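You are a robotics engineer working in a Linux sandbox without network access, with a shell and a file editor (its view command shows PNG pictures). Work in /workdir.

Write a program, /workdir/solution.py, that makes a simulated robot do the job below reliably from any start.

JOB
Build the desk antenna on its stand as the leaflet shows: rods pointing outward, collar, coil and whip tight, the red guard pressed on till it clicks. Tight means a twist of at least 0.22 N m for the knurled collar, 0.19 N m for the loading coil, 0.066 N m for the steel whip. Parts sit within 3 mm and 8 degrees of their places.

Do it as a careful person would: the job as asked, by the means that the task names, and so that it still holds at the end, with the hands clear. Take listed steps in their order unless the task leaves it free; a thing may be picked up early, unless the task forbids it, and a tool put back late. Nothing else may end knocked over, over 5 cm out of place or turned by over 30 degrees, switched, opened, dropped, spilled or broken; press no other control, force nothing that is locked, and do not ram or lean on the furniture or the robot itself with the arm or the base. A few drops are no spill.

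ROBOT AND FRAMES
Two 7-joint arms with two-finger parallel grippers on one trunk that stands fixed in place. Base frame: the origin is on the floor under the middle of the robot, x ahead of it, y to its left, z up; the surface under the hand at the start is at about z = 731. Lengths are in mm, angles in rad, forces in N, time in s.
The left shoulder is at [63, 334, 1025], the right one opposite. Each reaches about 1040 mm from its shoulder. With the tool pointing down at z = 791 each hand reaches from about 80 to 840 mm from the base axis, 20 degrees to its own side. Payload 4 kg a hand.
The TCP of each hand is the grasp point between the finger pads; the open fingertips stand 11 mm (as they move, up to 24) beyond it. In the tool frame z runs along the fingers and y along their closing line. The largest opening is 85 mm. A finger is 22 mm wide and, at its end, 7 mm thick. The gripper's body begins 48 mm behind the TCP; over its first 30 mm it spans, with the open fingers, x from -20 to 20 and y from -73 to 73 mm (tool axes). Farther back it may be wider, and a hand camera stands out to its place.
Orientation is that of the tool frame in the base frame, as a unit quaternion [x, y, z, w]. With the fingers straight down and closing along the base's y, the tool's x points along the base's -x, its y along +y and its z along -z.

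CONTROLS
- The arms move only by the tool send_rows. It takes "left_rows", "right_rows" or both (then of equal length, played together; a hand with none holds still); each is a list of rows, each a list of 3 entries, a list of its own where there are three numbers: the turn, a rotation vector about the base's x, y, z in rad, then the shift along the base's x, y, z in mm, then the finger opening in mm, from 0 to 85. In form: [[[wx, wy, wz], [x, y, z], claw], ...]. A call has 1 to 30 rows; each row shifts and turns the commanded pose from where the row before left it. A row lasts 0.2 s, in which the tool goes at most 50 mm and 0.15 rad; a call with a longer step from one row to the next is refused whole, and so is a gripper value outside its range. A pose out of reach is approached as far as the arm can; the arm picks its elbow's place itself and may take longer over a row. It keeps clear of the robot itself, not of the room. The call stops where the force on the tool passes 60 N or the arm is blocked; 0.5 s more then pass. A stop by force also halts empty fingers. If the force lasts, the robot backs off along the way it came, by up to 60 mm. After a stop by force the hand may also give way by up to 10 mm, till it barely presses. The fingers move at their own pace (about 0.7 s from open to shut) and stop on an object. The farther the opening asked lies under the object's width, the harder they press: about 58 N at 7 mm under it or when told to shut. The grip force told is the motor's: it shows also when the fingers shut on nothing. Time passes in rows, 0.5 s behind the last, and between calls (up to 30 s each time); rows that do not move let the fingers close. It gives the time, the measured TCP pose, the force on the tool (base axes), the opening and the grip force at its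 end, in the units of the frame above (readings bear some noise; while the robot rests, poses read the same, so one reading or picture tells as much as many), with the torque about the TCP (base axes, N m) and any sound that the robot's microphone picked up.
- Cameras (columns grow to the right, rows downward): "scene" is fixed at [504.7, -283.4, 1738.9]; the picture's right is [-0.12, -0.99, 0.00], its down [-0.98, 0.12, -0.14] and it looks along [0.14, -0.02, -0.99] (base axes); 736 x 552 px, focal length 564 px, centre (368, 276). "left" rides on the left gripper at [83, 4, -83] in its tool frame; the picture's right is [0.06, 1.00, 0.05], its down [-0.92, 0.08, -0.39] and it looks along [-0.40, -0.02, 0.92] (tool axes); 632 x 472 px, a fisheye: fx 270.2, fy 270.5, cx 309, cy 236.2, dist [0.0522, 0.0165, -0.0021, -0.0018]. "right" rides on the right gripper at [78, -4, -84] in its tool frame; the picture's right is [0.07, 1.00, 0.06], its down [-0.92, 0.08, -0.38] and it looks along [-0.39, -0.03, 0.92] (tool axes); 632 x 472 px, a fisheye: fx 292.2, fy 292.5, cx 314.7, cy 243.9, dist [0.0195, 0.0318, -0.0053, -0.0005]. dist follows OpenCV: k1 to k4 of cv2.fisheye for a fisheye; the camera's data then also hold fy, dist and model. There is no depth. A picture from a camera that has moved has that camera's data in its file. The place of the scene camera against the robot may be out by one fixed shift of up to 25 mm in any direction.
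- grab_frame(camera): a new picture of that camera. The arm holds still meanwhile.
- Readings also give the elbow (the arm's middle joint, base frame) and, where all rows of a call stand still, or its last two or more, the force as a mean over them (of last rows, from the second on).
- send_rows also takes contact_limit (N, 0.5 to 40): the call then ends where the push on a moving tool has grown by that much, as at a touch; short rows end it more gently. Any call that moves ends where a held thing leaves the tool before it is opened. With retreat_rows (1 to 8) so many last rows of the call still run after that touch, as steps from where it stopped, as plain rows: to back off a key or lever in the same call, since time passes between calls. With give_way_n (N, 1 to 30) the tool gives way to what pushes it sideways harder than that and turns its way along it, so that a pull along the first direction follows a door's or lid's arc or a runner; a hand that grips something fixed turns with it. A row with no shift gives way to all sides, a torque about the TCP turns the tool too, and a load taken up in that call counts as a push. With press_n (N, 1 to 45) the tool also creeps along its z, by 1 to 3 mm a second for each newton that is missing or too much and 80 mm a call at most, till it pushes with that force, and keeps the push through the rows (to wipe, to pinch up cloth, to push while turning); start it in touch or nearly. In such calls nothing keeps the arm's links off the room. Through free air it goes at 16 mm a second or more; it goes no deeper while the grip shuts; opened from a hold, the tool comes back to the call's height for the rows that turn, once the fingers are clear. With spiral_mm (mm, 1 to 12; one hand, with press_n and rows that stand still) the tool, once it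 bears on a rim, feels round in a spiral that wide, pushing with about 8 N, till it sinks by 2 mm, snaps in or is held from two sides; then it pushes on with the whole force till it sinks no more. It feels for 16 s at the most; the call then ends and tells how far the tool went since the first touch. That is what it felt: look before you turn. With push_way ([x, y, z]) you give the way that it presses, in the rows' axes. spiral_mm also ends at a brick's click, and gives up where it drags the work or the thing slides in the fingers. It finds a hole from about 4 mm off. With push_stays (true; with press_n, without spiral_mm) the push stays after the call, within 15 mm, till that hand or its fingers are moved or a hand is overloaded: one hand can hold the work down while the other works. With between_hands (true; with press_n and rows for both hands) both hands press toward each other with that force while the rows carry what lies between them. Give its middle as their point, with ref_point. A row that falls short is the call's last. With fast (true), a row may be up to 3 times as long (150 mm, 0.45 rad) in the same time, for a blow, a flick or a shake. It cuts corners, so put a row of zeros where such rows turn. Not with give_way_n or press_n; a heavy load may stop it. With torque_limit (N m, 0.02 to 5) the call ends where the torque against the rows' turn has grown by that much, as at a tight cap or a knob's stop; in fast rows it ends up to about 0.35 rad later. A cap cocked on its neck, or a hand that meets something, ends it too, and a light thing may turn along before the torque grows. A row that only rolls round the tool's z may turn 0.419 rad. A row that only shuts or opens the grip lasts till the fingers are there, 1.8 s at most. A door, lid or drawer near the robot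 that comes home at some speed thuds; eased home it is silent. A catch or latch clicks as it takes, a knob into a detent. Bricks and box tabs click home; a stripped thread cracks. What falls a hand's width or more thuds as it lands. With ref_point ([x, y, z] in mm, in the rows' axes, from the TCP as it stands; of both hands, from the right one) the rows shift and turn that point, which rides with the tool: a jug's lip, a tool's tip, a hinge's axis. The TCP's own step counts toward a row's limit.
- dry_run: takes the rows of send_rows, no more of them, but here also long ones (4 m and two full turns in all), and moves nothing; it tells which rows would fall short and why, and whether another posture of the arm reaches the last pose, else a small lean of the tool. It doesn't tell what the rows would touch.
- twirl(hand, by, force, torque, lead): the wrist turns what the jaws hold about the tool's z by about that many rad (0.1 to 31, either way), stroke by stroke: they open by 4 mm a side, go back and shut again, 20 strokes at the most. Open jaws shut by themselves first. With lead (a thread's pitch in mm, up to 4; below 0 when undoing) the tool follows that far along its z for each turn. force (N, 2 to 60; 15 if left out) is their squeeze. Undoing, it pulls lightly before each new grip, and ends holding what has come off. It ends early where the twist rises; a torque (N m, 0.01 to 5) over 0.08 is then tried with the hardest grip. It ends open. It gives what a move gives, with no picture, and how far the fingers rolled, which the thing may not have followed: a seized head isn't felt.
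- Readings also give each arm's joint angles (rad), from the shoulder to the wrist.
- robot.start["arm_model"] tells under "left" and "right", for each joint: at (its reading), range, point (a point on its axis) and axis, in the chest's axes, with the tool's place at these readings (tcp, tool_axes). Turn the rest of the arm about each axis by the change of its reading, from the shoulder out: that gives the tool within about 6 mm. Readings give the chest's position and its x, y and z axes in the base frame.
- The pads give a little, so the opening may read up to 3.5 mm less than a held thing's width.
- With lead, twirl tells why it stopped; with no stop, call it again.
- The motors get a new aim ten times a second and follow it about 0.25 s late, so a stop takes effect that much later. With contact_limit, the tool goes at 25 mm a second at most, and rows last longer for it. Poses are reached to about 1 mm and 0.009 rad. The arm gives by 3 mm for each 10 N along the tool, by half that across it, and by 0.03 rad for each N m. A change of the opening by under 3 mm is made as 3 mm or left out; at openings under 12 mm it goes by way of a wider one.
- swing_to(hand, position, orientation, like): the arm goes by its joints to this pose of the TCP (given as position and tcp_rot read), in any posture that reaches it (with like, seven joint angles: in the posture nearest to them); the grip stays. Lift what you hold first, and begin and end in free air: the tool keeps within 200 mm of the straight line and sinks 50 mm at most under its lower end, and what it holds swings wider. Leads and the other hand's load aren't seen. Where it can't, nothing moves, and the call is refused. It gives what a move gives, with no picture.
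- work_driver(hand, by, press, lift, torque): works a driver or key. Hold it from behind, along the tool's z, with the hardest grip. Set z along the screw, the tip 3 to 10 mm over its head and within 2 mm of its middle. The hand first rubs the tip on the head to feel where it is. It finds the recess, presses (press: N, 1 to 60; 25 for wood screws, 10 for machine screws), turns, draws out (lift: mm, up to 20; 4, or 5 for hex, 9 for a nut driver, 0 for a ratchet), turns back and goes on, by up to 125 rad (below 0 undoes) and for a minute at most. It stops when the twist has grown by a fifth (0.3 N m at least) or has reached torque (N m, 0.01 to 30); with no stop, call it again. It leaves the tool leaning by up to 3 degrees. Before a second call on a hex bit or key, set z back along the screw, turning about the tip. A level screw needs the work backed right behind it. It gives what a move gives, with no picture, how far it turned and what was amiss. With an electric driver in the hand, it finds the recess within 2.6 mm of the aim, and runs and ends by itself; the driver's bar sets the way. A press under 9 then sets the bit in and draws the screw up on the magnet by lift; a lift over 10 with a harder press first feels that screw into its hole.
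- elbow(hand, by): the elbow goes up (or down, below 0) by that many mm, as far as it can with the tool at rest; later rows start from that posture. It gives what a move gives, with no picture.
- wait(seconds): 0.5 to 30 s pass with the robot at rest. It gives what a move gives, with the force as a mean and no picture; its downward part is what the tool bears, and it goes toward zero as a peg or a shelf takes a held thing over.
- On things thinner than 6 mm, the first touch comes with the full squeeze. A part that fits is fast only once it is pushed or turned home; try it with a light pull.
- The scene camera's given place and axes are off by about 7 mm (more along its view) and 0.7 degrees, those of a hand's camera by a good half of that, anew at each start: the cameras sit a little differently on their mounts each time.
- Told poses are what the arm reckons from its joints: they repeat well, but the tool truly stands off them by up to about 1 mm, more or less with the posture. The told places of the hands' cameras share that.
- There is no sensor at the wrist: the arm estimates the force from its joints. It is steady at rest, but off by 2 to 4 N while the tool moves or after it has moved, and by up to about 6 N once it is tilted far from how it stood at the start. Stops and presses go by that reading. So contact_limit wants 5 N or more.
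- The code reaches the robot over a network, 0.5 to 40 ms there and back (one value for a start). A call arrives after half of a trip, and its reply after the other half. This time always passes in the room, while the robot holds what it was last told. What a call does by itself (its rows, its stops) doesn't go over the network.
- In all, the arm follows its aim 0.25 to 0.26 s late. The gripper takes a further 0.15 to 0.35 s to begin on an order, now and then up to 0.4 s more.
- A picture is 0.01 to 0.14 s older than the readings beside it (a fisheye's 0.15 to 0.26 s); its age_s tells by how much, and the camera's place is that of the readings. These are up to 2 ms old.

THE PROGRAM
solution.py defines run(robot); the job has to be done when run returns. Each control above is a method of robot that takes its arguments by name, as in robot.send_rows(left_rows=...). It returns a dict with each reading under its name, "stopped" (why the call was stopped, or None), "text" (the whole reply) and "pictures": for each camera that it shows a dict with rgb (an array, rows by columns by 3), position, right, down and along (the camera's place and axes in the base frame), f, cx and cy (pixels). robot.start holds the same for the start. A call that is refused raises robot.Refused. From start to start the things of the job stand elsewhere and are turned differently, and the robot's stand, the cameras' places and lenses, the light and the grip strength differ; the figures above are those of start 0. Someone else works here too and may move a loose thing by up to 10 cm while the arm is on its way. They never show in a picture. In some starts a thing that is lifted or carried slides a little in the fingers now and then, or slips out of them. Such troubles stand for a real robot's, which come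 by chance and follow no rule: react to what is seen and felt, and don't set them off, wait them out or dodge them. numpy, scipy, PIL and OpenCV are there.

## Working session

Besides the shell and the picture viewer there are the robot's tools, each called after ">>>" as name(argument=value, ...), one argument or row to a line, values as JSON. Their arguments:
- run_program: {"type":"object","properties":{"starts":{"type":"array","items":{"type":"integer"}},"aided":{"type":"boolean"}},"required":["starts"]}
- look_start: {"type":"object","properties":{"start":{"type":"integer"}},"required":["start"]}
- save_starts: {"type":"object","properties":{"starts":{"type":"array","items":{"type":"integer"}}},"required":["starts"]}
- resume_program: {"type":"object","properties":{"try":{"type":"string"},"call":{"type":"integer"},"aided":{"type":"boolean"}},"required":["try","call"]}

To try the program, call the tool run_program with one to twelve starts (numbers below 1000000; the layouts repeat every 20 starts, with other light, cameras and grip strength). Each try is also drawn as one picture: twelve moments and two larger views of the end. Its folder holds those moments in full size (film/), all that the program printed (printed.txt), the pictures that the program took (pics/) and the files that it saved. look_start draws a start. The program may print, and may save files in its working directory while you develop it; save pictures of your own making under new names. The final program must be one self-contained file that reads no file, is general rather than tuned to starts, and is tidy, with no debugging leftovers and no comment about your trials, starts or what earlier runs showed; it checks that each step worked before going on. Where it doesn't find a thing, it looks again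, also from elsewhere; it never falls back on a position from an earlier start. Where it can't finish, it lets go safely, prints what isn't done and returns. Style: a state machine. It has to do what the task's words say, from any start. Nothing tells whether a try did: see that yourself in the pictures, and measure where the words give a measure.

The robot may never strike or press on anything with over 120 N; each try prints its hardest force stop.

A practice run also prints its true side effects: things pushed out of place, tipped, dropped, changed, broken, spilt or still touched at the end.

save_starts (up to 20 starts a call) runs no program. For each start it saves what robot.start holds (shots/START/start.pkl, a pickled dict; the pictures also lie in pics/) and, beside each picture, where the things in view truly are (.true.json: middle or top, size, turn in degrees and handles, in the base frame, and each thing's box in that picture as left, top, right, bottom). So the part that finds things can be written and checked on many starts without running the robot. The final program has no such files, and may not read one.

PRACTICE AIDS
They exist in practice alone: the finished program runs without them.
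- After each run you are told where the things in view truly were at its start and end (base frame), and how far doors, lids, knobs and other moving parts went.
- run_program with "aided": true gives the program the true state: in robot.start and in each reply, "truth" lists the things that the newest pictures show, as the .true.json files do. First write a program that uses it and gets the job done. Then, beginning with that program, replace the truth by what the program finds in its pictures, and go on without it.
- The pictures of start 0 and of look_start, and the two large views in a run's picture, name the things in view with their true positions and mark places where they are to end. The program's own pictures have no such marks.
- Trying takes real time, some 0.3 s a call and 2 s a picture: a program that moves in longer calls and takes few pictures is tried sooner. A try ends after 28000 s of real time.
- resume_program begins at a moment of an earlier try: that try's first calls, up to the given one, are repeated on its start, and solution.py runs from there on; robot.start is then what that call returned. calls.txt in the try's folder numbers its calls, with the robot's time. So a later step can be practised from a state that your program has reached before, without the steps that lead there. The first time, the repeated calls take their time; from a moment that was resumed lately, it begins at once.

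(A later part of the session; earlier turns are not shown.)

```bash
cd /workdir && sed -n 1,440p src/i_job.py
```

```text
# ---------------------------------------------------------------- the job

@dataclass(frozen=True)
class Step:
    """A step of the leaflet. Heights are those of the part's foot over the table, at the nominal size."""
    kind: Kind
    ledges: tuple           # where it may catch on its way down; the first is the top of what takes it
    seat: float
    travel: float = 0.0     # how far above its seat it may stop before it is screwed or pressed
    pitch: float = 0.0
    turns: float = 0.0
    tight: float = 0.0      # the least twist in N m


STEPS = [
    Step(SLEEVE, (162, 92, 76), 22),
    Step(HUB, (162, 92), 76),
    *[Step(ROD, (94,), 80)] * 4,
    Step(DISC, (162, 132), 106),
    Step(COLLAR, (162, 132), 120, travel=10.5, pitch=1.5, turns=6.7, tight=0.22),
    Step(INSULATOR, (162,), 134),
    Step(COIL, (162,), 152, travel=7.5, pitch=1.0, turns=5.1, tight=0.19),
    Step(WHIP, (203,), 196, travel=5.0, pitch=0.8, turns=3.6, tight=0.066),
    Step(GUARD, (288,), 278, travel=4.0),
]
SURVEY = [(430, -720, 0), (450, -400, 0), (450, -60, 0), (640, 0, 23), (640, -270, 23), (640, -530, 23), (620, -780, 23)]
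SEEN = 0.22                 # the least match of a thing that is really there
SPARE_TURNS = 6             # how much longer than it should a part is screwed at the most
DRAGGED = 15 * DEG          # a turn of the held stand that only a tight part can bring about
TRIES = 10                  # how often one step may go wrong

State = Enum('State', 'SURVEY CALIBRATE FIND CHOOSE SHIFT_STAND PICK SET_DOWN CARRY INSERT STEADY SCREW TIGHTEN RELEASE '
                      'PRESS CHECK RECOVER SEARCH WITHDRAW DONE')


class Gauge:
    """Measures a twist. The torque reading has a new error after each move, so it takes many readings."""
    SCATTER = 0.11

    def __init__(self):
        self.idle, self.loaded = [], []

    def twist(self, count):
        """The mean twist in the last so many readings, and its standard error."""
        return np.mean(self.loaded[-count:]) - np.mean(self.idle), self.SCATTER * math.sqrt(1 / count + 1 / len(self.idle))

    def proves(self, least):
        return any(twist - 3.3 * error > least for twist, error in map(self.twist, range(1, len(self.loaded) + 1)))


class Builder:
    """The state machine. Each state is the method of its name, which returns the next state."""

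    def __init__(self, robot):
        self.bench = Bench()
        self.arm, self.room = Arm(robot, self.bench, 'right'), Room(self.bench)
        self.helper = Helper(Arm(robot, self.bench, 'left'), self.room)
        self.views = []
        self.stand, self.loose, self.mounted = None, [], []
        self.slide = np.zeros(3)    # how the stand has yet to be slid
        self.at_first = []          # the parts as they lay at the beginning
        self.part = self.plan = None
        self.hold = None            # the tool in the frame of the part, while it is in the hand
        self.looks_held = None      # the part in the tool's frame as the camera has it
        self.mounting = False       # whether the part goes to the stand, or to a better place on the table
        self.target = None
        self.arc = (0.0, 0.0)       # the angles between which the hand swings while it screws
        self.above = 0.0            # how far the part still has to be screwed down
        self.turns, self.gauge = 0.0, Gauge()
        self.unsure = []            # lying parts whose ends have not been told apart yet
        self.put_aside = []
        self.shunned = []           # holds that failed in this step
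        self.troubles, self.failed = 0, None

    @property
    def step(self):
        return STEPS[min(len(self.mounted), len(STEPS) - 1)]

    @property
    def scale(self):
        return self.bench.scale

    def run(self, state=State.SURVEY, last=(State.DONE,)):
        while state not in last:
            try:
                state = getattr(self, state.name.lower())()
            except (Trouble, self.arm.robot.Refused) as trouble:
                self.troubles, self.failed = self.troubles + 1, state
                print(f'{self.step.kind.name}, {state.name.lower()}: {trouble}')
                if self.troubles > TRIES:
                    raise CannotFinish(str(trouble))
                if self.part and state is not State.WITHDRAW:
                    state = State.RECOVER

    def give_up(self):
        """Puts down what is in the hand and takes the hand away."""
        self.troubles = TRIES - 3
        with contextlib.suppress(CannotFinish):
            if self.part:
                self.run(State.RECOVER, (State.CHOOSE, State.SEARCH))
            if self.stand:
                self.run(State.WITHDRAW)

    # ------------------------------------------------------------ moving and looking

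    def travel(self, goal, opening=SHUT):
        """Takes the hand, with what it holds, to a pose."""
        load = np.zeros((0, 4))
        if self.hold:
            points = self.hold.inverse()(self.part.kind.shape.hull * self.scale)
            points = points[np.unique(np.round(points / 7), axis=0, return_index=True)[1]]
            load = np.column_stack([points, np.ones(len(points))])
        move(self.arm, goal, opening, self.room.obstacles(self.hold and self.part), load)

    def look_at(self, point, distance, side=EZ):
        """A picture of a point from about that far off on one side of it."""
        camera, ray = np.array([80.0, 0, -84]), unit(np.array([-0.2, 0, 1]))
        leans = [np.zeros(3), *(angle * DEG * level(way * DEG) for angle in (12, 25, 40) for way in range(0, 360, 45))]
        axes = [hand(spin * DEG, lean) for spin in range(0, 360, 30) for lean in leans]
        tools = [Pose(point - R @ (camera + ray * distance * far), R) for far in (1, 1.3, 1.7, 2.4) for R in axes]
        costs = strain(tools) + [25 * angle_between(-tool.R @ ray, side) ** 2 - 4 * -tool.R[2, 2]
                                 + 8 * length(tool(camera) - point) / distance
                                 + 0.5 * length(tool.R - self.arm.tool.R) for tool in tools]
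        order = np.argsort(costs)[:400]
        gaps = self.room.obstacles().clearance([tools[i] for i in order], (25, OPEN), airborne=True)
        costs = costs[order] + excess(gaps, 29, 10)
        for i in np.argsort(costs)[:24:8]:
            if np.isfinite(costs[i]):
                with contextlib.suppress(NoWay):
                    self.travel(tools[order[i]], SHUT if self.hold else OPEN)
                    return self.arm.look()
        raise NoWay('no free place to look from')

    def look_round(self, point, distance, slant, ways):
        """Pictures of a point from some ways round it, in degrees from its far side."""
        for way in ways:
            with contextlib.suppress(NoWay):
                yield self.look_at(point, distance, unit(EZ + slant * level(bearing(point - SHOULDER) + way * DEG)))

    def nominal(self, height):
        return self.bench.table + height * self.scale

    # ------------------------------------------------------------ getting to know the bench

    def survey(self):
        self.helper.park()
        for back in (0, 60):
            for x, y, lean in SURVEY:
                self.travel(Pose(np.array([x - back, y + back, 1000.0]), hand(0, -lean * DEG * EY)), OPEN)
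                self.views.append(self.arm.look())
            found = find_stand(self.views)
            if found:
                self.stand = found
                self.room.things = [found]
                return State.CALIBRATE
        raise CannotFinish('the stand was not found')

    def calibrate(self):
        """Looks at the stand with the hand spun and leant, which shows how the camera is mounted."""
        outward = bearing(self.stand.pose.p - SHOULDER)
        above = self.stand.pose.p + (162 * self.scale + 50) * EZ - 20 * level(outward)
        for spin, lean, way in ((-110, 0, 0), (-90, 27, 180), (-30, 0, 0), (0, 30, -90), (50, 0, 0), (90, 27, 0), (150, 0, 0)):
            axes = [hand(outward + spin * DEG, share * lean * DEG * level(outward + way * DEG)) for share in (1, 0.6, -1, 0)]
            tools = [within_reach(Pose(above - 120 * R[:, 2] * [1, 1, 0], R), 690) for R in axes]
            with contextlib.suppress(NoWay):
                self.travel(tools[np.isfinite(strain(tools)).argmax()])
                self.views.append(self.arm.look())
        calibrate(self.bench, [self.stand], self.views, (12, 9, 6, 4, 3))
        square_up(self.stand, self.views)
        if match(self.stand, self.views) < SEEN:
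            raise CannotFinish('the camera could not be calibrated on the stand')
        return State.FIND

    def vacant(self, points):
        """Which points lie on the bench and not on a known thing."""
        free = within_bench(points[:, 0], points[:, 1])
        for thing in self.room.things:
            free &= np.linalg.norm((points - middle_of(thing, self.bench))[:, :2], axis=1) > thing.kind.size + 3
        return free

    def find(self):
        wanted = [HUB, SLEEVE, COLLAR, ROD, ROD, ROD, ROD, COIL, GUARD, FULL_HOLDER, DISC, INSULATOR]
        views, self.room.things = self.views, [self.stand]
        for again in (False, True):
            if again and wanted:
                self.room.carve(self.views)
                views = list(self.sweep(np.array([550, -400, self.bench.table]), 650))
            for kind in dict.fromkeys(wanted):
                ups = rests(kind) if again else [EX] if kind in (COIL, GUARD) else [EZ]
                found = detect(kind, views, ups, self.vacant, 3 + wanted.count(kind))
                kit = np.mean([thing.pose.p for thing in self.room.things], 0)
                found = [(score - length(thing.pose.p - kit) ** 2 / 1e6 * (kind is INSULATOR), thing)
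                         for score, thing in found if score > SEEN + 0.08 * (kind.colour == 'pale')]
                for _, thing in sorted(found, key=lambda pair: -pair[0])[:wanted.count(kind)]:
                    wanted.remove(kind)
                    self.room.things.append(thing)
        self.unsure = [thing for thing in self.room.things if thing.kind in (COIL, GUARD)]
        calibrate(self.bench, [thing for thing in self.room.things if thing not in self.unsure], self.views, (4, 3, 2, 1.5))
        square_up(self.stand, self.views)
        for holder in [thing for thing in self.room.things if thing.kind is FULL_HOLDER]:
            holder.kind = HOLDER
            self.room.things.append(Thing(WHIP, holder.pose.shifted(WHIP_IN_HOLDER.p * self.scale)))
        self.loose = [thing for thing in self.room.things if thing.kind in GRIPS]
        self.at_first = [copy.copy(thing) for thing in self.loose]
        self.room.carve(self.views)
        if length((self.stand.pose.p - LEFT_SHOULDER)[:2]) > Helper.REACH:
            self.slide = self.room.best_slide(self.stand, self.loose)
        return State.CHOOSE

    def sweep(self, around, radius):
        """Pictures of the bench within some distance of a point, the nearest first."""
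        points = [np.array([x, y, self.bench.table]) for x in (380, 580, 780) for y in range(-900, 200, 200)]
        points = [point for point in points if length(point - around) < radius]
        while points:
            around = points.pop(int(np.argmin([length(point - around) for point in points])))
            with contextlib.suppress(NoWay):
                yield self.look_at(around, 260)

    def tell_ends(self, thing):
        """A close look shows which end of a lying part is its top."""
        self.part = thing
        view = self.look_at(middle_of(thing, self.bench), 135)
        views = [view.without(self.in_front(thing, view))]
        orient(thing, views, ON_TABLE)
        if match(thing, views) < SEEN:
            raise Trouble(f'the {thing.kind.name} is no longer where it was')
        self.unsure.remove(thing)

    # ------------------------------------------------------------ choosing the next move

    def sockets(self, hub):
        return [hub * Pose((socket + 4 * EZ) * self.scale, turn(bearing(socket) * EZ)) for socket in SOCKETS]

    def seats(self, step):
        """The poses in which a part is in its place."""
        if step.kind is ROD:
            return [pose for pose in self.sockets(self.mounted[1].pose)
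                    if all(length(pose.p - rod.pose.p) > 10 for rod in self.mounted[2:])]
        count = step.kind.folds or 24
        return [self.stand.pose * Pose(step.seat * self.scale * EZ, turn(2 * math.pi * i / count * EZ)) for i in range(count)]

    def seat_like(self, pose):
        return min(self.seats(self.step), key=lambda seat: length(seat.R - pose.R))

    def rise(self, step):
        """How far the hand goes straight up from a mounted part."""
        return self.scale * max(step.ledges[0] - step.seat, step.kind.shape.high[2] - max(GRIPS[step.kind][0].floor, 0)) + 12

    def plan_mounting(self, thing):
        return best_plan(thing, self.seats(self.step), self.rise(self.step), True, self.room.obstacles(thing),
                         self.scale, self.shunned)

    def places(self, thing, up, count=5):
        """Poses of a part in some roomy places, with its side 'up' on top."""
        poses = [resting(thing.kind, up, yaw * DEG, self.bench) for yaw in range(0, 360, 15)]
        return [pose.shifted(spot - pose.R @ thing.kind.shape.middle * [1, 1, 0])
                for spot in self.room.free_spots(thing, self.stand.pose.p + self.slide, count) for pose in poses]

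    def plan_putting(self, thing, targets, obstacles):
        """A plan to put a part down. A rod that is hard to reach may be taken with the hand leaning sideways."""
        for roll in (0, -20, 20)[:3 if thing.kind is ROD else 1] if targets else ():
            tipped = Pose(abs(roll) / 10 * thing.pose.R[2]).turned(turn(roll * DEG * EX), 15 * EZ)
            plan = best_plan(thing, targets, HOVER, False, obstacles, self.scale, self.shunned, tipped)
            if plan:
                return replace(plan, cost=plan.cost + 0.2 * abs(roll))
        return None

    def plan_moving(self, thing, also=()):
        """A plan to stand a part upright in a roomy place, or else to lay it there so that the next move gets it further."""
        obstacles, sides = self.room.obstacles(thing, also=also), [EZ, EX, max(rests(thing.kind), key=thing.pose.R[2].dot)]
        for moves, up in enumerate(sides):
            plan = self.plan_putting(thing, self.places(thing, up), obstacles)
            if plan and moves and thing.kind is self.step.kind:
                lying, further = self.places(thing, up, 2)[::2], self.places(thing, sides[moves - 1])
                sequels = [self.plan_putting(Thing(thing.kind, pose), further, obstacles) for pose in lying]
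                least = min([np.inf, *(sequel.cost for sequel in sequels if sequel)])
                handy = [pose for pose, sequel in zip(lying, sequels) if sequel and sequel.cost < least + 6]
                plan = self.plan_putting(thing, handy, obstacles) or plan
            if plan or up @ thing.pose.R[2] > 0.9:
                return plan and replace(plan, cost=plan.cost + 3 * moves)
        return None

    def in_the_way(self):
        """The loose parts that the stand would run into on its slide."""
        track = cKDTree((self.stand.pose.p + np.linspace(0.2 * self.slide, self.slide, 20))[:, :2])
        return [thing for thing in self.loose
                if self.slide.any() and track.query(self.room.surface(thing)[:, :2])[0].min() < 60 * self.scale + 4]

    def hemmed_in(self):
        """The loose parts that would be hard to get at once the hub and its rods are on."""
        hub = self.seats(STEPS[1])[0]
        antenna = [Thing(HUB, hub), *(Thing(ROD, pose) for pose in self.sockets(hub))]
        for thing in self.loose:
            near = length(middle_of(thing, self.bench) - self.stand.pose.p) < 230
            if near and thing not in self.put_aside and thing.kind not in (SLEEVE, HUB):
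                now, then = self.plan_moving(thing), self.plan_moving(thing, antenna)
                if now and (not then or then.cost > now.cost + 3):
                    yield thing

    def candidates(self, wanted):
        """Groups of parts of which one should be taken next, the most pressing first."""
        yield from ([thing] for thing in itertools.chain(self.in_the_way(), () if self.mounted else self.hemmed_in()))
        yield wanted
        for thing in sorted(self.loose, key=lambda thing: length(thing.pose.p - wanted[0].pose.p)):
            if thing not in wanted + self.put_aside and length(thing.pose.p - wanted[0].pose.p) < 150:
                yield [thing]

    def choose(self):
        if len(self.mounted) == len(STEPS):
            return State.WITHDRAW
        while self.unsure:
            self.tell_ends(self.unsure[0])
        if self.slide.any() and not self.in_the_way():
            return State.SHIFT_STAND
        kind = self.step.kind
        wanted = [thing for thing in self.loose if thing.kind is kind]
        if not wanted:
            self.part = Thing(kind, Pose(np.array([550, -400, self.bench.table])))
            return State.SEARCH
        for group in self.candidates(wanted):
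            options = []
            for thing in group:
                plan = self.plan_mounting(thing) if thing.kind is kind else None
                options += [(plan.cost, True, thing, plan)] if plan else []
            for thing in group if min([np.inf, *(option[0] for option in options)]) > 10 else ():
                plan = self.plan_moving(thing)
                options += [(plan.cost + 9 + 20 * self.put_aside.count(thing), False, thing, plan)] if plan else []
            if options:
                _, self.mounting, self.part, self.plan = min(options, key=lambda option: option[0])
                return State.PICK
        self.part = wanted[0]
        if length(self.part.pose.p - self.stand.pose.p) < 200:
            self.slide = self.room.best_slide(self.stand, [thing for thing in self.mounted + self.loose if thing is not self.part])
        raise Trouble(f'no way to take hold of the {kind.name}')

    # ------------------------------------------------------------ taking and putting

    def held_pose(self):
        return self.arm.tool * self.hold.inverse()

    def in_front(self, thing, view):
        """The known things that are nearer to the camera than this one."""
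        def distance(other):
            return length(middle_of(other, self.bench) - view.camera.p)
        return [other for other in self.room.things if other.kind not in (STAND, HOLDER) and distance(other) < distance(thing)]

    def shift_stand(self):
        """Slides the stand by its post, or by the collar once that is on. The pads push it, so that it does not tip."""
        arm, antenna, slide = self.arm, [self.stand, *self.mounted], self.slide
        self.part, self.slide = None, np.zeros(3)
        kinds, foot = [thing.kind for thing in antenna], self.stand.pose.p
        floor, width = self.nominal(122 if DISC in kinds else 108), (29.5 if COLLAR in kinds else 9.5) * self.scale
        rise = self.nominal(232 if WHIP in kinds else 203 if COIL in kinds else 162) - floor + 15
        options = np.array(list(itertools.product((-90, 90), (0, -20, 20), (0, -20, 20, -36, 36, -44, 44)))) * DEG
        axes = [hand(bearing(slide) + side + off, lean * level(bearing(slide) + off)) for side, off, lean in options]
        tools = [deepest_hold(np.array([*foot[:2], floor + 11]), width, R, [(EZ, floor)])[0] for R in axes]
        costs = (column_costs(tools, rise, width + 20, self.room.obstacles()) + strain([tool.shifted(slide) for tool in tools])
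                 + abs(options) @ [0, 15, 3])
        if length(slide) < 10 or not np.isfinite(costs.min()):
            return State.CHOOSE
        self.travel(tools[costs.argmin()].shifted(rise * EZ), width + 20)
        if self.locate_stand(arm.look()):
            try:
                arm.follow(straight(arm.tool, tools[costs.argmin()].shifted(self.stand.pose.p - foot), 5), contact_limit=8)
                arm.take(width)
                taken = arm.tool.p
                arm.shift(slide, 5, contact_limit=20)
                for thing in antenna:
                    thing.pose = thing.pose.shifted((arm.tool.p - taken) * [1, 1, 0])
            finally:
                arm.grip(width + 20)
                arm.rise(rise)
        if not self.locate_stand(arm.look()):
            self.seek_stand()
        return State.CHOOSE

    def pick(self):
        arm, part, plan = self.arm, self.part, self.plan
        self.shunned.append(plan.hold)
        self.travel((part.pose * plan.tipped * plan.hold).shifted(HOVER * EZ), plan.opening)
        view = arm.look()
        view = view.without(self.in_front(part, view))
        if view.agreement(part, share=0.35) is not None:
            seen = fit(Thing(part.kind, part.pose), [view], ON_TABLE, (5, 3, 2, 1.5))
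            if match(seen, [view], 0.2) < 0.7 * SEEN or length(seen.pose.p - part.pose.p) > 4:
                self.shunned.pop()
                raise Trouble(f'the {part.kind.name} is no longer where it was')
            part.pose = seen.pose
        grasp = part.pose * plan.tipped * plan.hold
        arm.settle(grasp.shifted(HOVER * EZ), 1.0)
        for _ in range(2):
            if not arm.follow(straight(arm.tool, grasp, 5), contact_limit=8):
                break
        if length(grasp.p - arm.tool.p) > 3:
            raise Trouble('the hand met something on its way down')
        arm.settle(grasp, 0.5)
        arm.take(plan.width)
        self.hold = centred((part.pose * plan.tipped).inverse() * arm.tool, plan.hold)
        self.note_hold(arm.look())
        self.shunned.pop()
        if self.mounting and self.over_seat():
            return State.INSERT
        self.lift()
        if part.kind is WHIP and self.holder_hangs():
            raise Trouble('the holder hangs on the whip')
        return State.CARRY if self.mounting else State.SET_DOWN

    def holder_hangs(self):
        """Whether the whip has lifted its holder along."""
        view, whip = self.arm.look(), Thing(WHIP, self.held_pose())
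        stays, *hangs = (match(Thing(HOLDER, pose * Pose(-WHIP_IN_HOLDER.p * self.scale)), [view.without([whip])], 0.1)
                         for pose in (self.part.pose, *(whip.pose.shifted(-sag * EZ) for sag in (0, 2, 4, 6))))
        return max(hangs) > max(stays, (0.6 + 0.2 * self.troubles) * SEEN)

    def over_seat(self):
        """Whether the part has come to lie right on its way into its place."""
        part = self.part.pose
        self.target = self.seat_like(part)
        return length((self.target.p - part.p)[:2]) < 3 and length(self.target.R - part.R) < 0.2

    def lift(self):
        """Lifts the part straight up; gently and clear of the post if it is on the stand."""
        part = self.held_pose()
        if length((part.p - self.stand.pose.p)[:2]) > 35:
            self.arm.shift(HOVER * EZ, 12)
            return
        goal = self.arm.tool.shifted(max(self.nominal(self.step.ledges[0]) + 12 - part.p[2], 5) * EZ)
        if all(self.arm.follow(straight(self.arm.tool, goal, 5), contact_limit=9) for _ in range(2)):
            raise Trouble('the part does not come off the stand')

    def note_hold(self, view):
        """Notes how the part looks in the hand right after it was taken."""
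        across = unit(np.cross(view.tool.R[:, 1], view.tool(20 * EZ) - view.camera.p))
        seen = fit(Thing(self.part.kind, self.held_pose()), [view], np.array([[*across, 0, 0, 0]]), FINE)
        self.looks_held = view.tool.inverse() * seen.pose

    def update_hold(self, view):
        """Follows a part that has plainly slid down or tilted between the pads."""
        tool, kind = view.tool, self.part.kind
```

```bash
cd /workdir && sed -n 440,870p src/i_job.py
```

```text
        tool, kind = view.tool, self.part.kind
        if kind in (ROD, WHIP):         # these show too few edges
            return
        closing, pads, was = tool.R[:, 1], tool((fingertip(view.opening) - 8) * EZ), tool * self.looks_held
        down = unit(np.cross(closing, np.cross(closing, EZ)))
        freedoms = np.array([[*down, 0, 0, 0], [0, 0, 0, *closing]])

        def merit(thing):
            return match(thing, [view], 0.1)

        options = [Thing(kind, was.shifted(slide * down).turned(turn(tilt * DEG * closing), pads))
                   for slide in range(0, 13, 2) for tilt in range(-8, 9, 4)]
        best = max((fit(one, [view], freedoms, FINE, pads) for one in sorted(options, key=merit)[-4:]), key=merit)
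        change = best.pose * was.inverse()
        if (change(pads) - pads) @ down > 2.2 and merit(best) > 1.25 * merit(Thing(kind, was)) + 0.05:
            self.hold = (change * self.held_pose()).inverse() * tool
            self.looks_held = tool.inverse() * best.pose

    def lower(self, goal, ledges):
        """Goes straight down till the part touches something, slowly where a touch is to be expected."""
        path, drop = [self.arm.tool], self.arm.tool.p[2] - self.held_pose().p[2]
        while path[-1].p[2] - drop > goal - 2.5:
            foot = path[-1].p[2] - drop
            path.append(path[-1].shifted(-EZ * (1.2 if any(-6 < foot - z < 7 for z in (*ledges, goal)) else 5)))
        if len(path) > 1:
            self.arm.follow(path[1:], contact_limit=7)
        return self.held_pose().p[2] - goal

    def let_go(self, spare, rise):
        self.part.pose, self.hold = self.held_pose(), None
        self.arm.grip(self.plan.width + spare)
        self.arm.rise(rise)

    def best_place(self, targets, rise):
        options = placings(self.hold, targets, rise, self.plan.width + 8, self.room.obstacles(self.part))
        options = options or placings(self.plan.hold, targets, rise, self.plan.width + 8, self.room.obstacles(self.part))
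        if not options:
            raise Trouble('no room to put the part')
        return options[0][1]

    def set_down(self):
        target = self.best_place(self.plan.targets, HOVER)
        self.travel((target * self.hold).shifted(30 * EZ))
        self.update_hold(self.arm.look())
        self.arm.settle((target * self.hold).shifted(22 * EZ), 0.6)
        if self.lower(target.p[2], [target.p[2] + 5]) > 2:
            self.lower(target.p[2], ())
        self.let_go(16, HOVER)
        self.part.pose = target.shifted((self.part.pose.p - target.p) * [1, 1, 0])
        self.put_aside.append(self.part)
        if self.put_aside.count(self.part) > TRIES:
            raise CannotFinish(f'no good hold on the {self.part.kind.name}')
        return State.CHOOSE

    # ------------------------------------------------------------ mounting

    def locate_stand(self, view):
        """Brings the stand and what is on it to where a picture shows them. Tells whether it does."""
        things = [self.stand, *self.mounted]
        held = [Thing(self.part.kind, self.held_pose() if self.hold else self.part.pose)] if self.part else []
        sights = [[view.without(things[i + 1:] + held)] for i in range(len(things))]
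        before = [thing.pose for thing in things]
        rods = [(thing, views) for thing, views in zip(things, sights) if thing.kind is ROD]
        if self.helper.way_back:
            spin = max((turn(yaw * DEG * EZ) for yaw in np.arange(-42, 7, 1.5)), key=lambda spin: 0.5 * np.trace(spin) + sum(
                match(Thing(ROD, rod.pose.turned(spin, before[0].p)), views, 0.2) for rod, views in rods))
            for thing in things:
                thing.pose = thing.pose.turned(spin, before[0].p)
        fit_together(things, sights, ON_TABLE[:2 + (len(things) > 2)], (5, 3, 2, 1.5), self.stand.pose.p)
        seen = max(match(thing, views, 0.05) for thing, views in zip(things, sights))
        if seen < 0.6 * SEEN or length(self.stand.pose.p - before[0].p) > 8:
            for thing, pose in zip(things, before):
                thing.pose = pose
            return False
        return True

    def seek_stand(self):
        """Looks for the stand from farther off, when it is not where it was."""
        things, was = [self.stand, *self.mounted], self.stand.pose.p
        self.arm.rise(60)
        held = [Thing(self.part.kind, self.hold.inverse())] if self.hold else []
        views = [view.without([Thing(thing.kind, view.tool * thing.pose) for thing in held])
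                 for view in self.look_round(was, 430, 0.3, (110, -110))] or [self.arm.look()]
        for score, found in detect(STAND, views, [EZ], lambda points: np.linalg.norm(points - was, axis=1) < 160)[:1]:
            if score > 0.7 * SEEN:
                options = [[Thing(thing.kind, thing.pose.turned(turn(yaw * DEG * EZ), was).shifted(found.pose.p - was))
                            for thing in things] for yaw in range(0, 360, 3)]
                best = max(options, key=lambda option: sum(match(thing, views) for thing in option[2:7] or option[:1]))
                for thing, seen in zip(things, best):
                    thing.pose = seen.pose
                return
        raise Trouble('the stand is no longer where it was')

    def stroke(self, tool, axis, rise):
        """From which angle to which the hand can swing easily about the post."""
        angles = np.arange(-18, 19) * 10 * DEG
        tools = [tool.turned(turn(angle * EZ), axis) for angle in angles]
        costs = column_costs(tools, rise, self.plan.width + 10, self.room.obstacles(self.part))
        costs += [100 * (abs(spin_of(other) - spin_of(tool) - angle) > 1) for other, angle in zip(tools, angles)]
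        first = last = 18
        while last - first < 23:
            below, above = (costs[i] if 0 <= i < len(costs) else np.inf for i in (first - 1, last + 1))
            if min(below, above) > min(costs[18], 5) + 3 and last - first >= 4:
                break
            first, last = (first - 1, last) if below < above else (first, last + 1)
        return angles[last], angles[first]

    def carry(self):
        arm, step = self.arm, self.step
        target = self.best_place(self.seats(step), self.rise(step))
        back = self.stroke(target * self.hold, target.p, self.rise(step))[0] if step.pitch else 0.0

        def hover():
            return (target.turned(turn(back * EZ), target.p) * self.hold).shifted(((step.ledges[0] - step.seat) * self.scale + 10) * EZ)

        for again in (False, True):
            self.travel(hover())
            view = arm.look()
            self.update_hold(view)
            if self.locate_stand(view) or again:
                break
            self.seek_stand()
            target = self.best_place(self.seats(step), self.rise(step))
        self.target = target = self.seat_like(target)
        arm.settle(hover())
        return State.INSERT

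    def insert(self):
        """Lowers the part, and feels for the way where it catches. It may have slid some way down in the fingers."""
        arm, step = self.arm, self.step
        ledges = [self.nominal(height) for height in (*step.ledges, step.seat + 4)]
        last, stuck = np.inf, 0
        while stuck < 4:
            above = self.lower(self.target.p[2], ledges)
            caught = above > last - 1.5
            if caught:
                self.update_hold(arm.look())
                above = self.held_pose().p[2] - self.target.p[2]
            if above < max(step.travel * self.scale + 0.8, 2.0) + 7.0 * (caught and (stuck or not step.travel) > 0):
                self.above = np.clip(above, 0, step.turns * step.pitch + 1)
                return State.STEADY if step.pitch else State.RELEASE
            if caught:
                stuck += 1
                if step.kind is HUB and stuck % 2:
                    self.wiggle(4 * stuck * DEG)
                else:
                    arm.stay(3, press_n=9, spiral_mm=2 + stuck, push_way=[0, 0, -1])
            last = above
        raise Trouble('the part does not go down into its place')

    def wiggle(self, angle):
        """Turns the part to and fro under a light push till it sinks."""
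        height = self.held_pose().p[2]
        for by in (angle, -angle, -angle, angle):
            tool, part = self.arm.tool, self.held_pose()
            self.arm.follow([tool.turned(turn(by * i / 6 * EZ), part.p) for i in range(1, 7)], press_n=6, push_way=[0, 0, -1])
            if self.held_pose().p[2] < height - 2:
                return

    def swing(self, angle, drop=0.0, **options):
        """Turns the hand about the post, and reads the torque."""
        arm, count = self.arm, math.ceil(abs(angle) / 0.14 + 1e-6)
        arm.follow([arm.tool.turned(turn(angle * t * EZ), self.target.p).shifted(-drop * t * EZ)
                    for t in np.arange(1, count + 1) / count], **options)
        return arm.moment(self.target.p)

    def loosen_grip(self):
        self.arm.grip(self.plan.width + 8)
        self.gauge.idle.append(self.arm.moment(self.target.p))

    def stroke_angle(self):
        middle = sum(self.arc) / 2
        return middle + wrap(bearing((self.held_pose().R @ self.target.R.T)[:, 0]) - middle)

    def follow_stand(self):
        """Looks where the stand is now. Tells by how much it was turned along with the part."""
        before = self.stand.pose.R
        self.locate_stand(self.arm.look())
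        self.target = Pose(self.seat_like(self.target).p, self.target.R)
        return turn_vector(before @ self.stand.pose.R.T)[2]

    def centre_hand(self):
        tool = (self.target * self.hold).turned(turn(self.stroke_angle() * EZ), self.target.p)
        self.arm.settle(tool.shifted(self.above * EZ), 0.6)

    def steady(self):
        """The left hand holds the stand down."""
        self.helper.hold(self.stand)
        self.follow_stand()
        self.arc = self.stroke(self.target * self.hold, self.target.p, 0)
        self.turns, self.gauge = 0.0, Gauge()
        return State.SCREW

    def screw(self):
        """One stroke with a light grip. A thick part, on which the pads do not slip easily, ends its thread in short steps."""
        arm, step, gauge = self.arm, self.step, self.gauge
        begin, end = self.arc
        if self.turns > step.turns + SPARE_TURNS:
            raise Trouble('the part does not get tight')
        if self.turns:
            self.helper.press()
            gauge.idle.append(self.swing(begin - self.stroke_angle(), rest=2))
            if self.follow_stand() > DRAGGED:
                return State.TIGHTEN
            self.centre_hand()
        arm.squeeze(self.plan.width, 30)
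        gauge.loaded, left, resists = [], self.stroke_angle() - end, False
        while left > 0.03 and not resists:
            free = left if step.kind is WHIP else 2 * math.pi * (step.turns - 1.3 - self.turns)
            first, angle = self.stroke_angle(), min(max(free, 0.14), left)
            drop = min(self.above, step.pitch * angle / (2 * math.pi))
            gauge.loaded.append(self.swing(-angle, drop, torque_limit=0.65))
            turned = first - self.stroke_angle()
            resists = turned < angle - 0.15 or len(gauge.idle) > 3 and gauge.proves(0)
            left, self.above = left - angle, self.above - drop * turned / angle
            self.turns += max(turned, 0.1) / (2 * math.pi)
        self.loosen_grip()
        return State.TIGHTEN if resists or self.turns > step.turns else State.SCREW

    def tighten(self):
        """Short strokes with the hardest grip, till the twist is surely enough.

        That is so where the readings prove it, where it drags the stand from under the left hand,
        or where the pads have slipped for long at a high enough mean reading.
        """
        tight, gauge, angle = self.step.tight, self.gauge, 0.1 if self.helper.holding else 0.03
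        gauge.loaded, dragged, done = [], 0.0, False
        self.swing(np.clip(self.stroke_angle(), self.arc[1], max(self.arc[1], self.arc[0] - 7 * angle)) - self.stroke_angle())
        while self.turns < self.step.turns + SPARE_TURNS:
            gauge.idle += [self.swing(angle) for _ in range(7)]
            self.follow_stand()
            self.centre_hand()
            self.arm.grip(SHUT)
            for _ in range(7):
                if not done:
                    gauge.loaded.append(self.swing(-angle))
                    self.turns += angle / (2 * math.pi)
                    dragged += self.follow_stand() if gauge.twist(1)[0] > 0.2 else 0.0
                    done = gauge.proves(tight) or self.helper.holding and dragged > DRAGGED
            self.loosen_grip()
            twist, error = gauge.twist(len(gauge.loaded))
            if done or len(gauge.loaded) > 20 and error < 0.3 * tight < twist - 0.5 * tight:
                self.swing(-self.stroke_angle())
                self.centre_hand()
                return State.RELEASE
            if twist < 0.5 * tight:
                break
        return State.SCREW

    def release(self):
        if self.hold:
            self.let_go(8 if self.step.kind is ROD else 14, self.rise(self.step))
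        self.part.pose = self.target
        self.helper.leave()
        return State.CHECK

    @property
    def unclicked(self):
        return self.step.kind is GUARD and not any(sound in self.arm.heard for sound in ('click', 'snap'))

    def press(self):
        """Pushes on the guard with the shut fingertips, harder and harder, till it clicks.

        They bear flat on it, or with their low edge on its middle where the hand has to lean.
        The guard jams if it tilts, so they are kept from drifting aside.
        """
        arm, top = self.arm, self.part.pose(GUARD.shape.high[2] * self.scale * EZ)
        outward = bearing(top - SHOULDER)
        aim = top + 8 * EZ + min(self.troubles, 1.2) * level(outward + 2.4 * self.troubles)
        leans = np.array([0, 2, *range(5, 27, 3)]) * DEG
        axes = [hand(outward, lean * level(outward - 90 * DEG)) for lean in leans]
        tools = [Pose(aim - R @ [-10.5 * (lean > 3 * DEG), 0, fingertip(SHUT)], R) for R, lean in zip(axes, leans)]
        over = tools[np.argmin(strain(tools) + 100 * leans ** 2 + 5 * (leans > 3 * DEG))]
        self.travel(over.shifted(8 * EZ))
        arm.settle(over, 0.5)
        way, touch = -5 * EZ, over.p

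        def aside():
            drift = (arm.tool.p - touch) * [1, 1, 0]
            return arm.give() - unit(drift) * min(2.5 * length(drift), 3)

        try:
            arm.shift(way, 2)
            while self.unclicked and arm.force[2] < 22 and arm.tool.p[2] > over.p[2] - 16:
                touch = arm.tool.p if arm.force[2] < 7 else touch
                way = way + aside() - 2.5 * EZ
                arm.follow([arm.tool.shifted(aside() - 2.5 * EZ)], rest=2)
            for push in (26, 30, 34, 38, 42, *[45] * 6):
                if self.unclicked and arm.force[2] > 15:
                    arm.follow([arm.tool.shifted(aside())], rest=5, press_n=push, push_way=unit(way).tolist())
        finally:
            arm.lift_off()
            arm.rise(25)
            arm.grip(OPEN)
        if self.unclicked:
            raise Trouble('the guard does not click')
        return State.CHECK

    def in_place(self, view):
        """Whether a picture shows the part on its seat, rather than over it or not at all."""
        part = self.part
        self.locate_stand(view)
        seat = self.seat_like(part.pose)
        yaws, droops = (np.arange(-5, 6), (0, 2, 4)) if part.kind is ROD else (np.arange(-4, 5, 2) * (part.kind is HUB), (0,))

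        def best(heights):
            options = [Thing(part.kind, seat * Pose(height * EZ, turn(DEG * np.array([0, droop, yaw]))))
                       for height, droop, yaw in itertools.product(heights, droops, set(yaws))]
            return max(((match(thing, [view], 0.3), thing) for thing in options), key=lambda pair: pair[0])

        score, seen = best(range(-1, 3 + 3 * self.unclicked))
        if score < max(0.6 * SEEN, 0.7 * best(range(4, 16, 2))[0]):
            return False
        part.pose = Pose(seat.p, turn(bearing(fit(seen, [view], SPINNING, FINE, seat.p).pose.R[:, 0]) * EZ))
        return True

    def check(self):
        part = self.part
        views = itertools.chain([self.arm.look()], self.look_round(middle_of(part, self.bench), 220, 0.6, (110, -110, 180)))
        if not any(map(self.in_place, views)):
            raise Trouble('the part does not show in its place')
        if self.unclicked:
            return State.PRESS
        print(f'{part.kind.name}: in place')
        self.loose.remove(part)
        self.mounted.append(part)
        self.part, self.shunned, self.troubles, self.arm.heard = None, [], 0, ''
        return State.CHOOSE

    # ------------------------------------------------------------ when something went wrong

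    def recover(self):
        """Tries again with the part if it is still in the hand, or else frees the hand to look for it."""
        arm, part = self.arm, self.part
        self.helper.leave()
        if self.failed is State.PRESS:
            return State.CHECK
        if self.failed is State.RELEASE:
            return State.RELEASE
        if self.hold and arm.width > 2:
            if self.failed is State.CARRY and self.troubles % 2:
                return State.CARRY
            if self.failed in (State.CARRY, State.INSERT, State.SET_DOWN) and self.plan.targets != [part.pose]:
                self.plan = replace(self.plan, targets=[part.pose])
                self.shunned.append(self.plan.hold)
                if self.failed is State.INSERT:
                    self.lift()
                return State.SET_DOWN
            if arm.asked == SHUT:
                self.lower(part.pose.p[2], ())
        if self.hold:
            part.pose, self.hold = self.held_pose(), None
        if self.failed not in (State.CHOOSE, State.SEARCH):
            arm.grip(max(arm.asked, self.plan.opening))
            arm.rise(self.rise(self.step) if part.pose.p[2] > self.nominal(60) else HOVER)
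        return State.SEARCH

    def search(self):
        """Looks for the part in hand: round where it was last, then farther and farther off."""
        part, kind = self.part, self.part.kind
        for group in (self.loose, self.unsure, self.room.things):
            if part in group:
                group.remove(part)
        place = np.array([*middle_of(part, self.bench)[:2], self.bench.table])
        near = self.look_round(place, 270 + 150 * (length(place - self.stand.pose.p) < 100), 0.45, (90, 180, -90))
        views, tried = [], []
        for view in itertools.chain(near, self.sweep(place, 1200)):
            views = [view, *views[:3]]
            found = [(score - 0.1, thing) for score, thing in [(match(part, views), copy.copy(part)), *self.on_post(kind, views)]]
            for score, thing in found + detect_anywhere(kind, views, self.room.things)[:4] if views[1:] else ():
                middle = middle_of(thing, self.bench)
                if score > 0.8 * SEEN and all(length(middle - other) > 15 for other in tried) and not self.look_alike(thing):
                    tried.append(middle)
                    if self.examine(thing):
                        part.pose = thing.pose
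                        self.loose.append(part)
                        self.room.things.append(part)
                        return State.CHOOSE
        raise CannotFinish(f'the {kind.name} was not found')

    def on_post(self, kind, views):
        """The best match of the part on its way into its place, where it may have fallen or caught."""
        step = self.step
        options = [Thing(kind, seat.shifted(height * EZ)) for seat in self.seats(step)[:4 if kind.folds else 1]
                   for height in np.arange(0, (step.ledges[0] - step.seat) * self.scale + 1, 1.5) if kind is step.kind]
        return sorted(((match(thing, views), thing) for thing in options), key=lambda pair: -pair[0])[:1]

    def look_alike(self, thing):
        """Whether the first pictures show the same there, while the real part lay elsewhere."""
        middle = middle_of(thing, self.bench)
        return (any(part.kind is thing.kind for part in self.at_first)
                and all(length(middle - middle_of(part, self.bench)) > 35 for part in self.at_first)
                and length((middle - self.stand.pose.p)[:2]) > 85
                and match(thing, nearest_views(self.views, middle, 3)) > 0.6 * SEEN)

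    def examine(self, thing):
        """Close pictures from three sides show how a part lies. Tells whether it is really there."""
        middle = middle_of(thing, self.bench)
        others = list(self.room.things)
        self.room.things.append(thing)
        try:
            views = [*self.look_round(middle, 160, 0.6, (110, -110)), *self.look_round(middle, 160, 0, (0,))]
            views = [view.without(self.in_front(thing, view)) for view in views]
        finally:
            self.room.things = others
        if len(views) < 2:
            return False
        score = settle_pose(thing, views)
        for other_score, other in self.on_post(thing.kind, views):
            if length((other.pose.p - thing.pose.p)[:2]) < 8 and other_score > 0.75 * score:
                thing.pose = other.pose
        return score > SEEN and not self.look_alike(thing)

    def withdraw(self):
        away = self.stand.pose.p + 300 * level(bearing(SHOULDER - self.stand.pose.p) + 60 * DEG)
        self.travel(within_reach(Pose(np.array([max(away[0], 380), away[1], self.bench.table + 330]),
                                      hand(bearing(away - SHOULDER)))), OPEN)
        return State.DONE


def run(robot):
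    builder = Builder(robot)
    try:
        builder.run()
        print('The antenna is built.')
    except CannotFinish as reason:
        builder.give_up()
        print(f'Stopped: {reason}. Not done:', ', '.join(step.kind.name for step in STEPS[len(builder.mounted):]))
```

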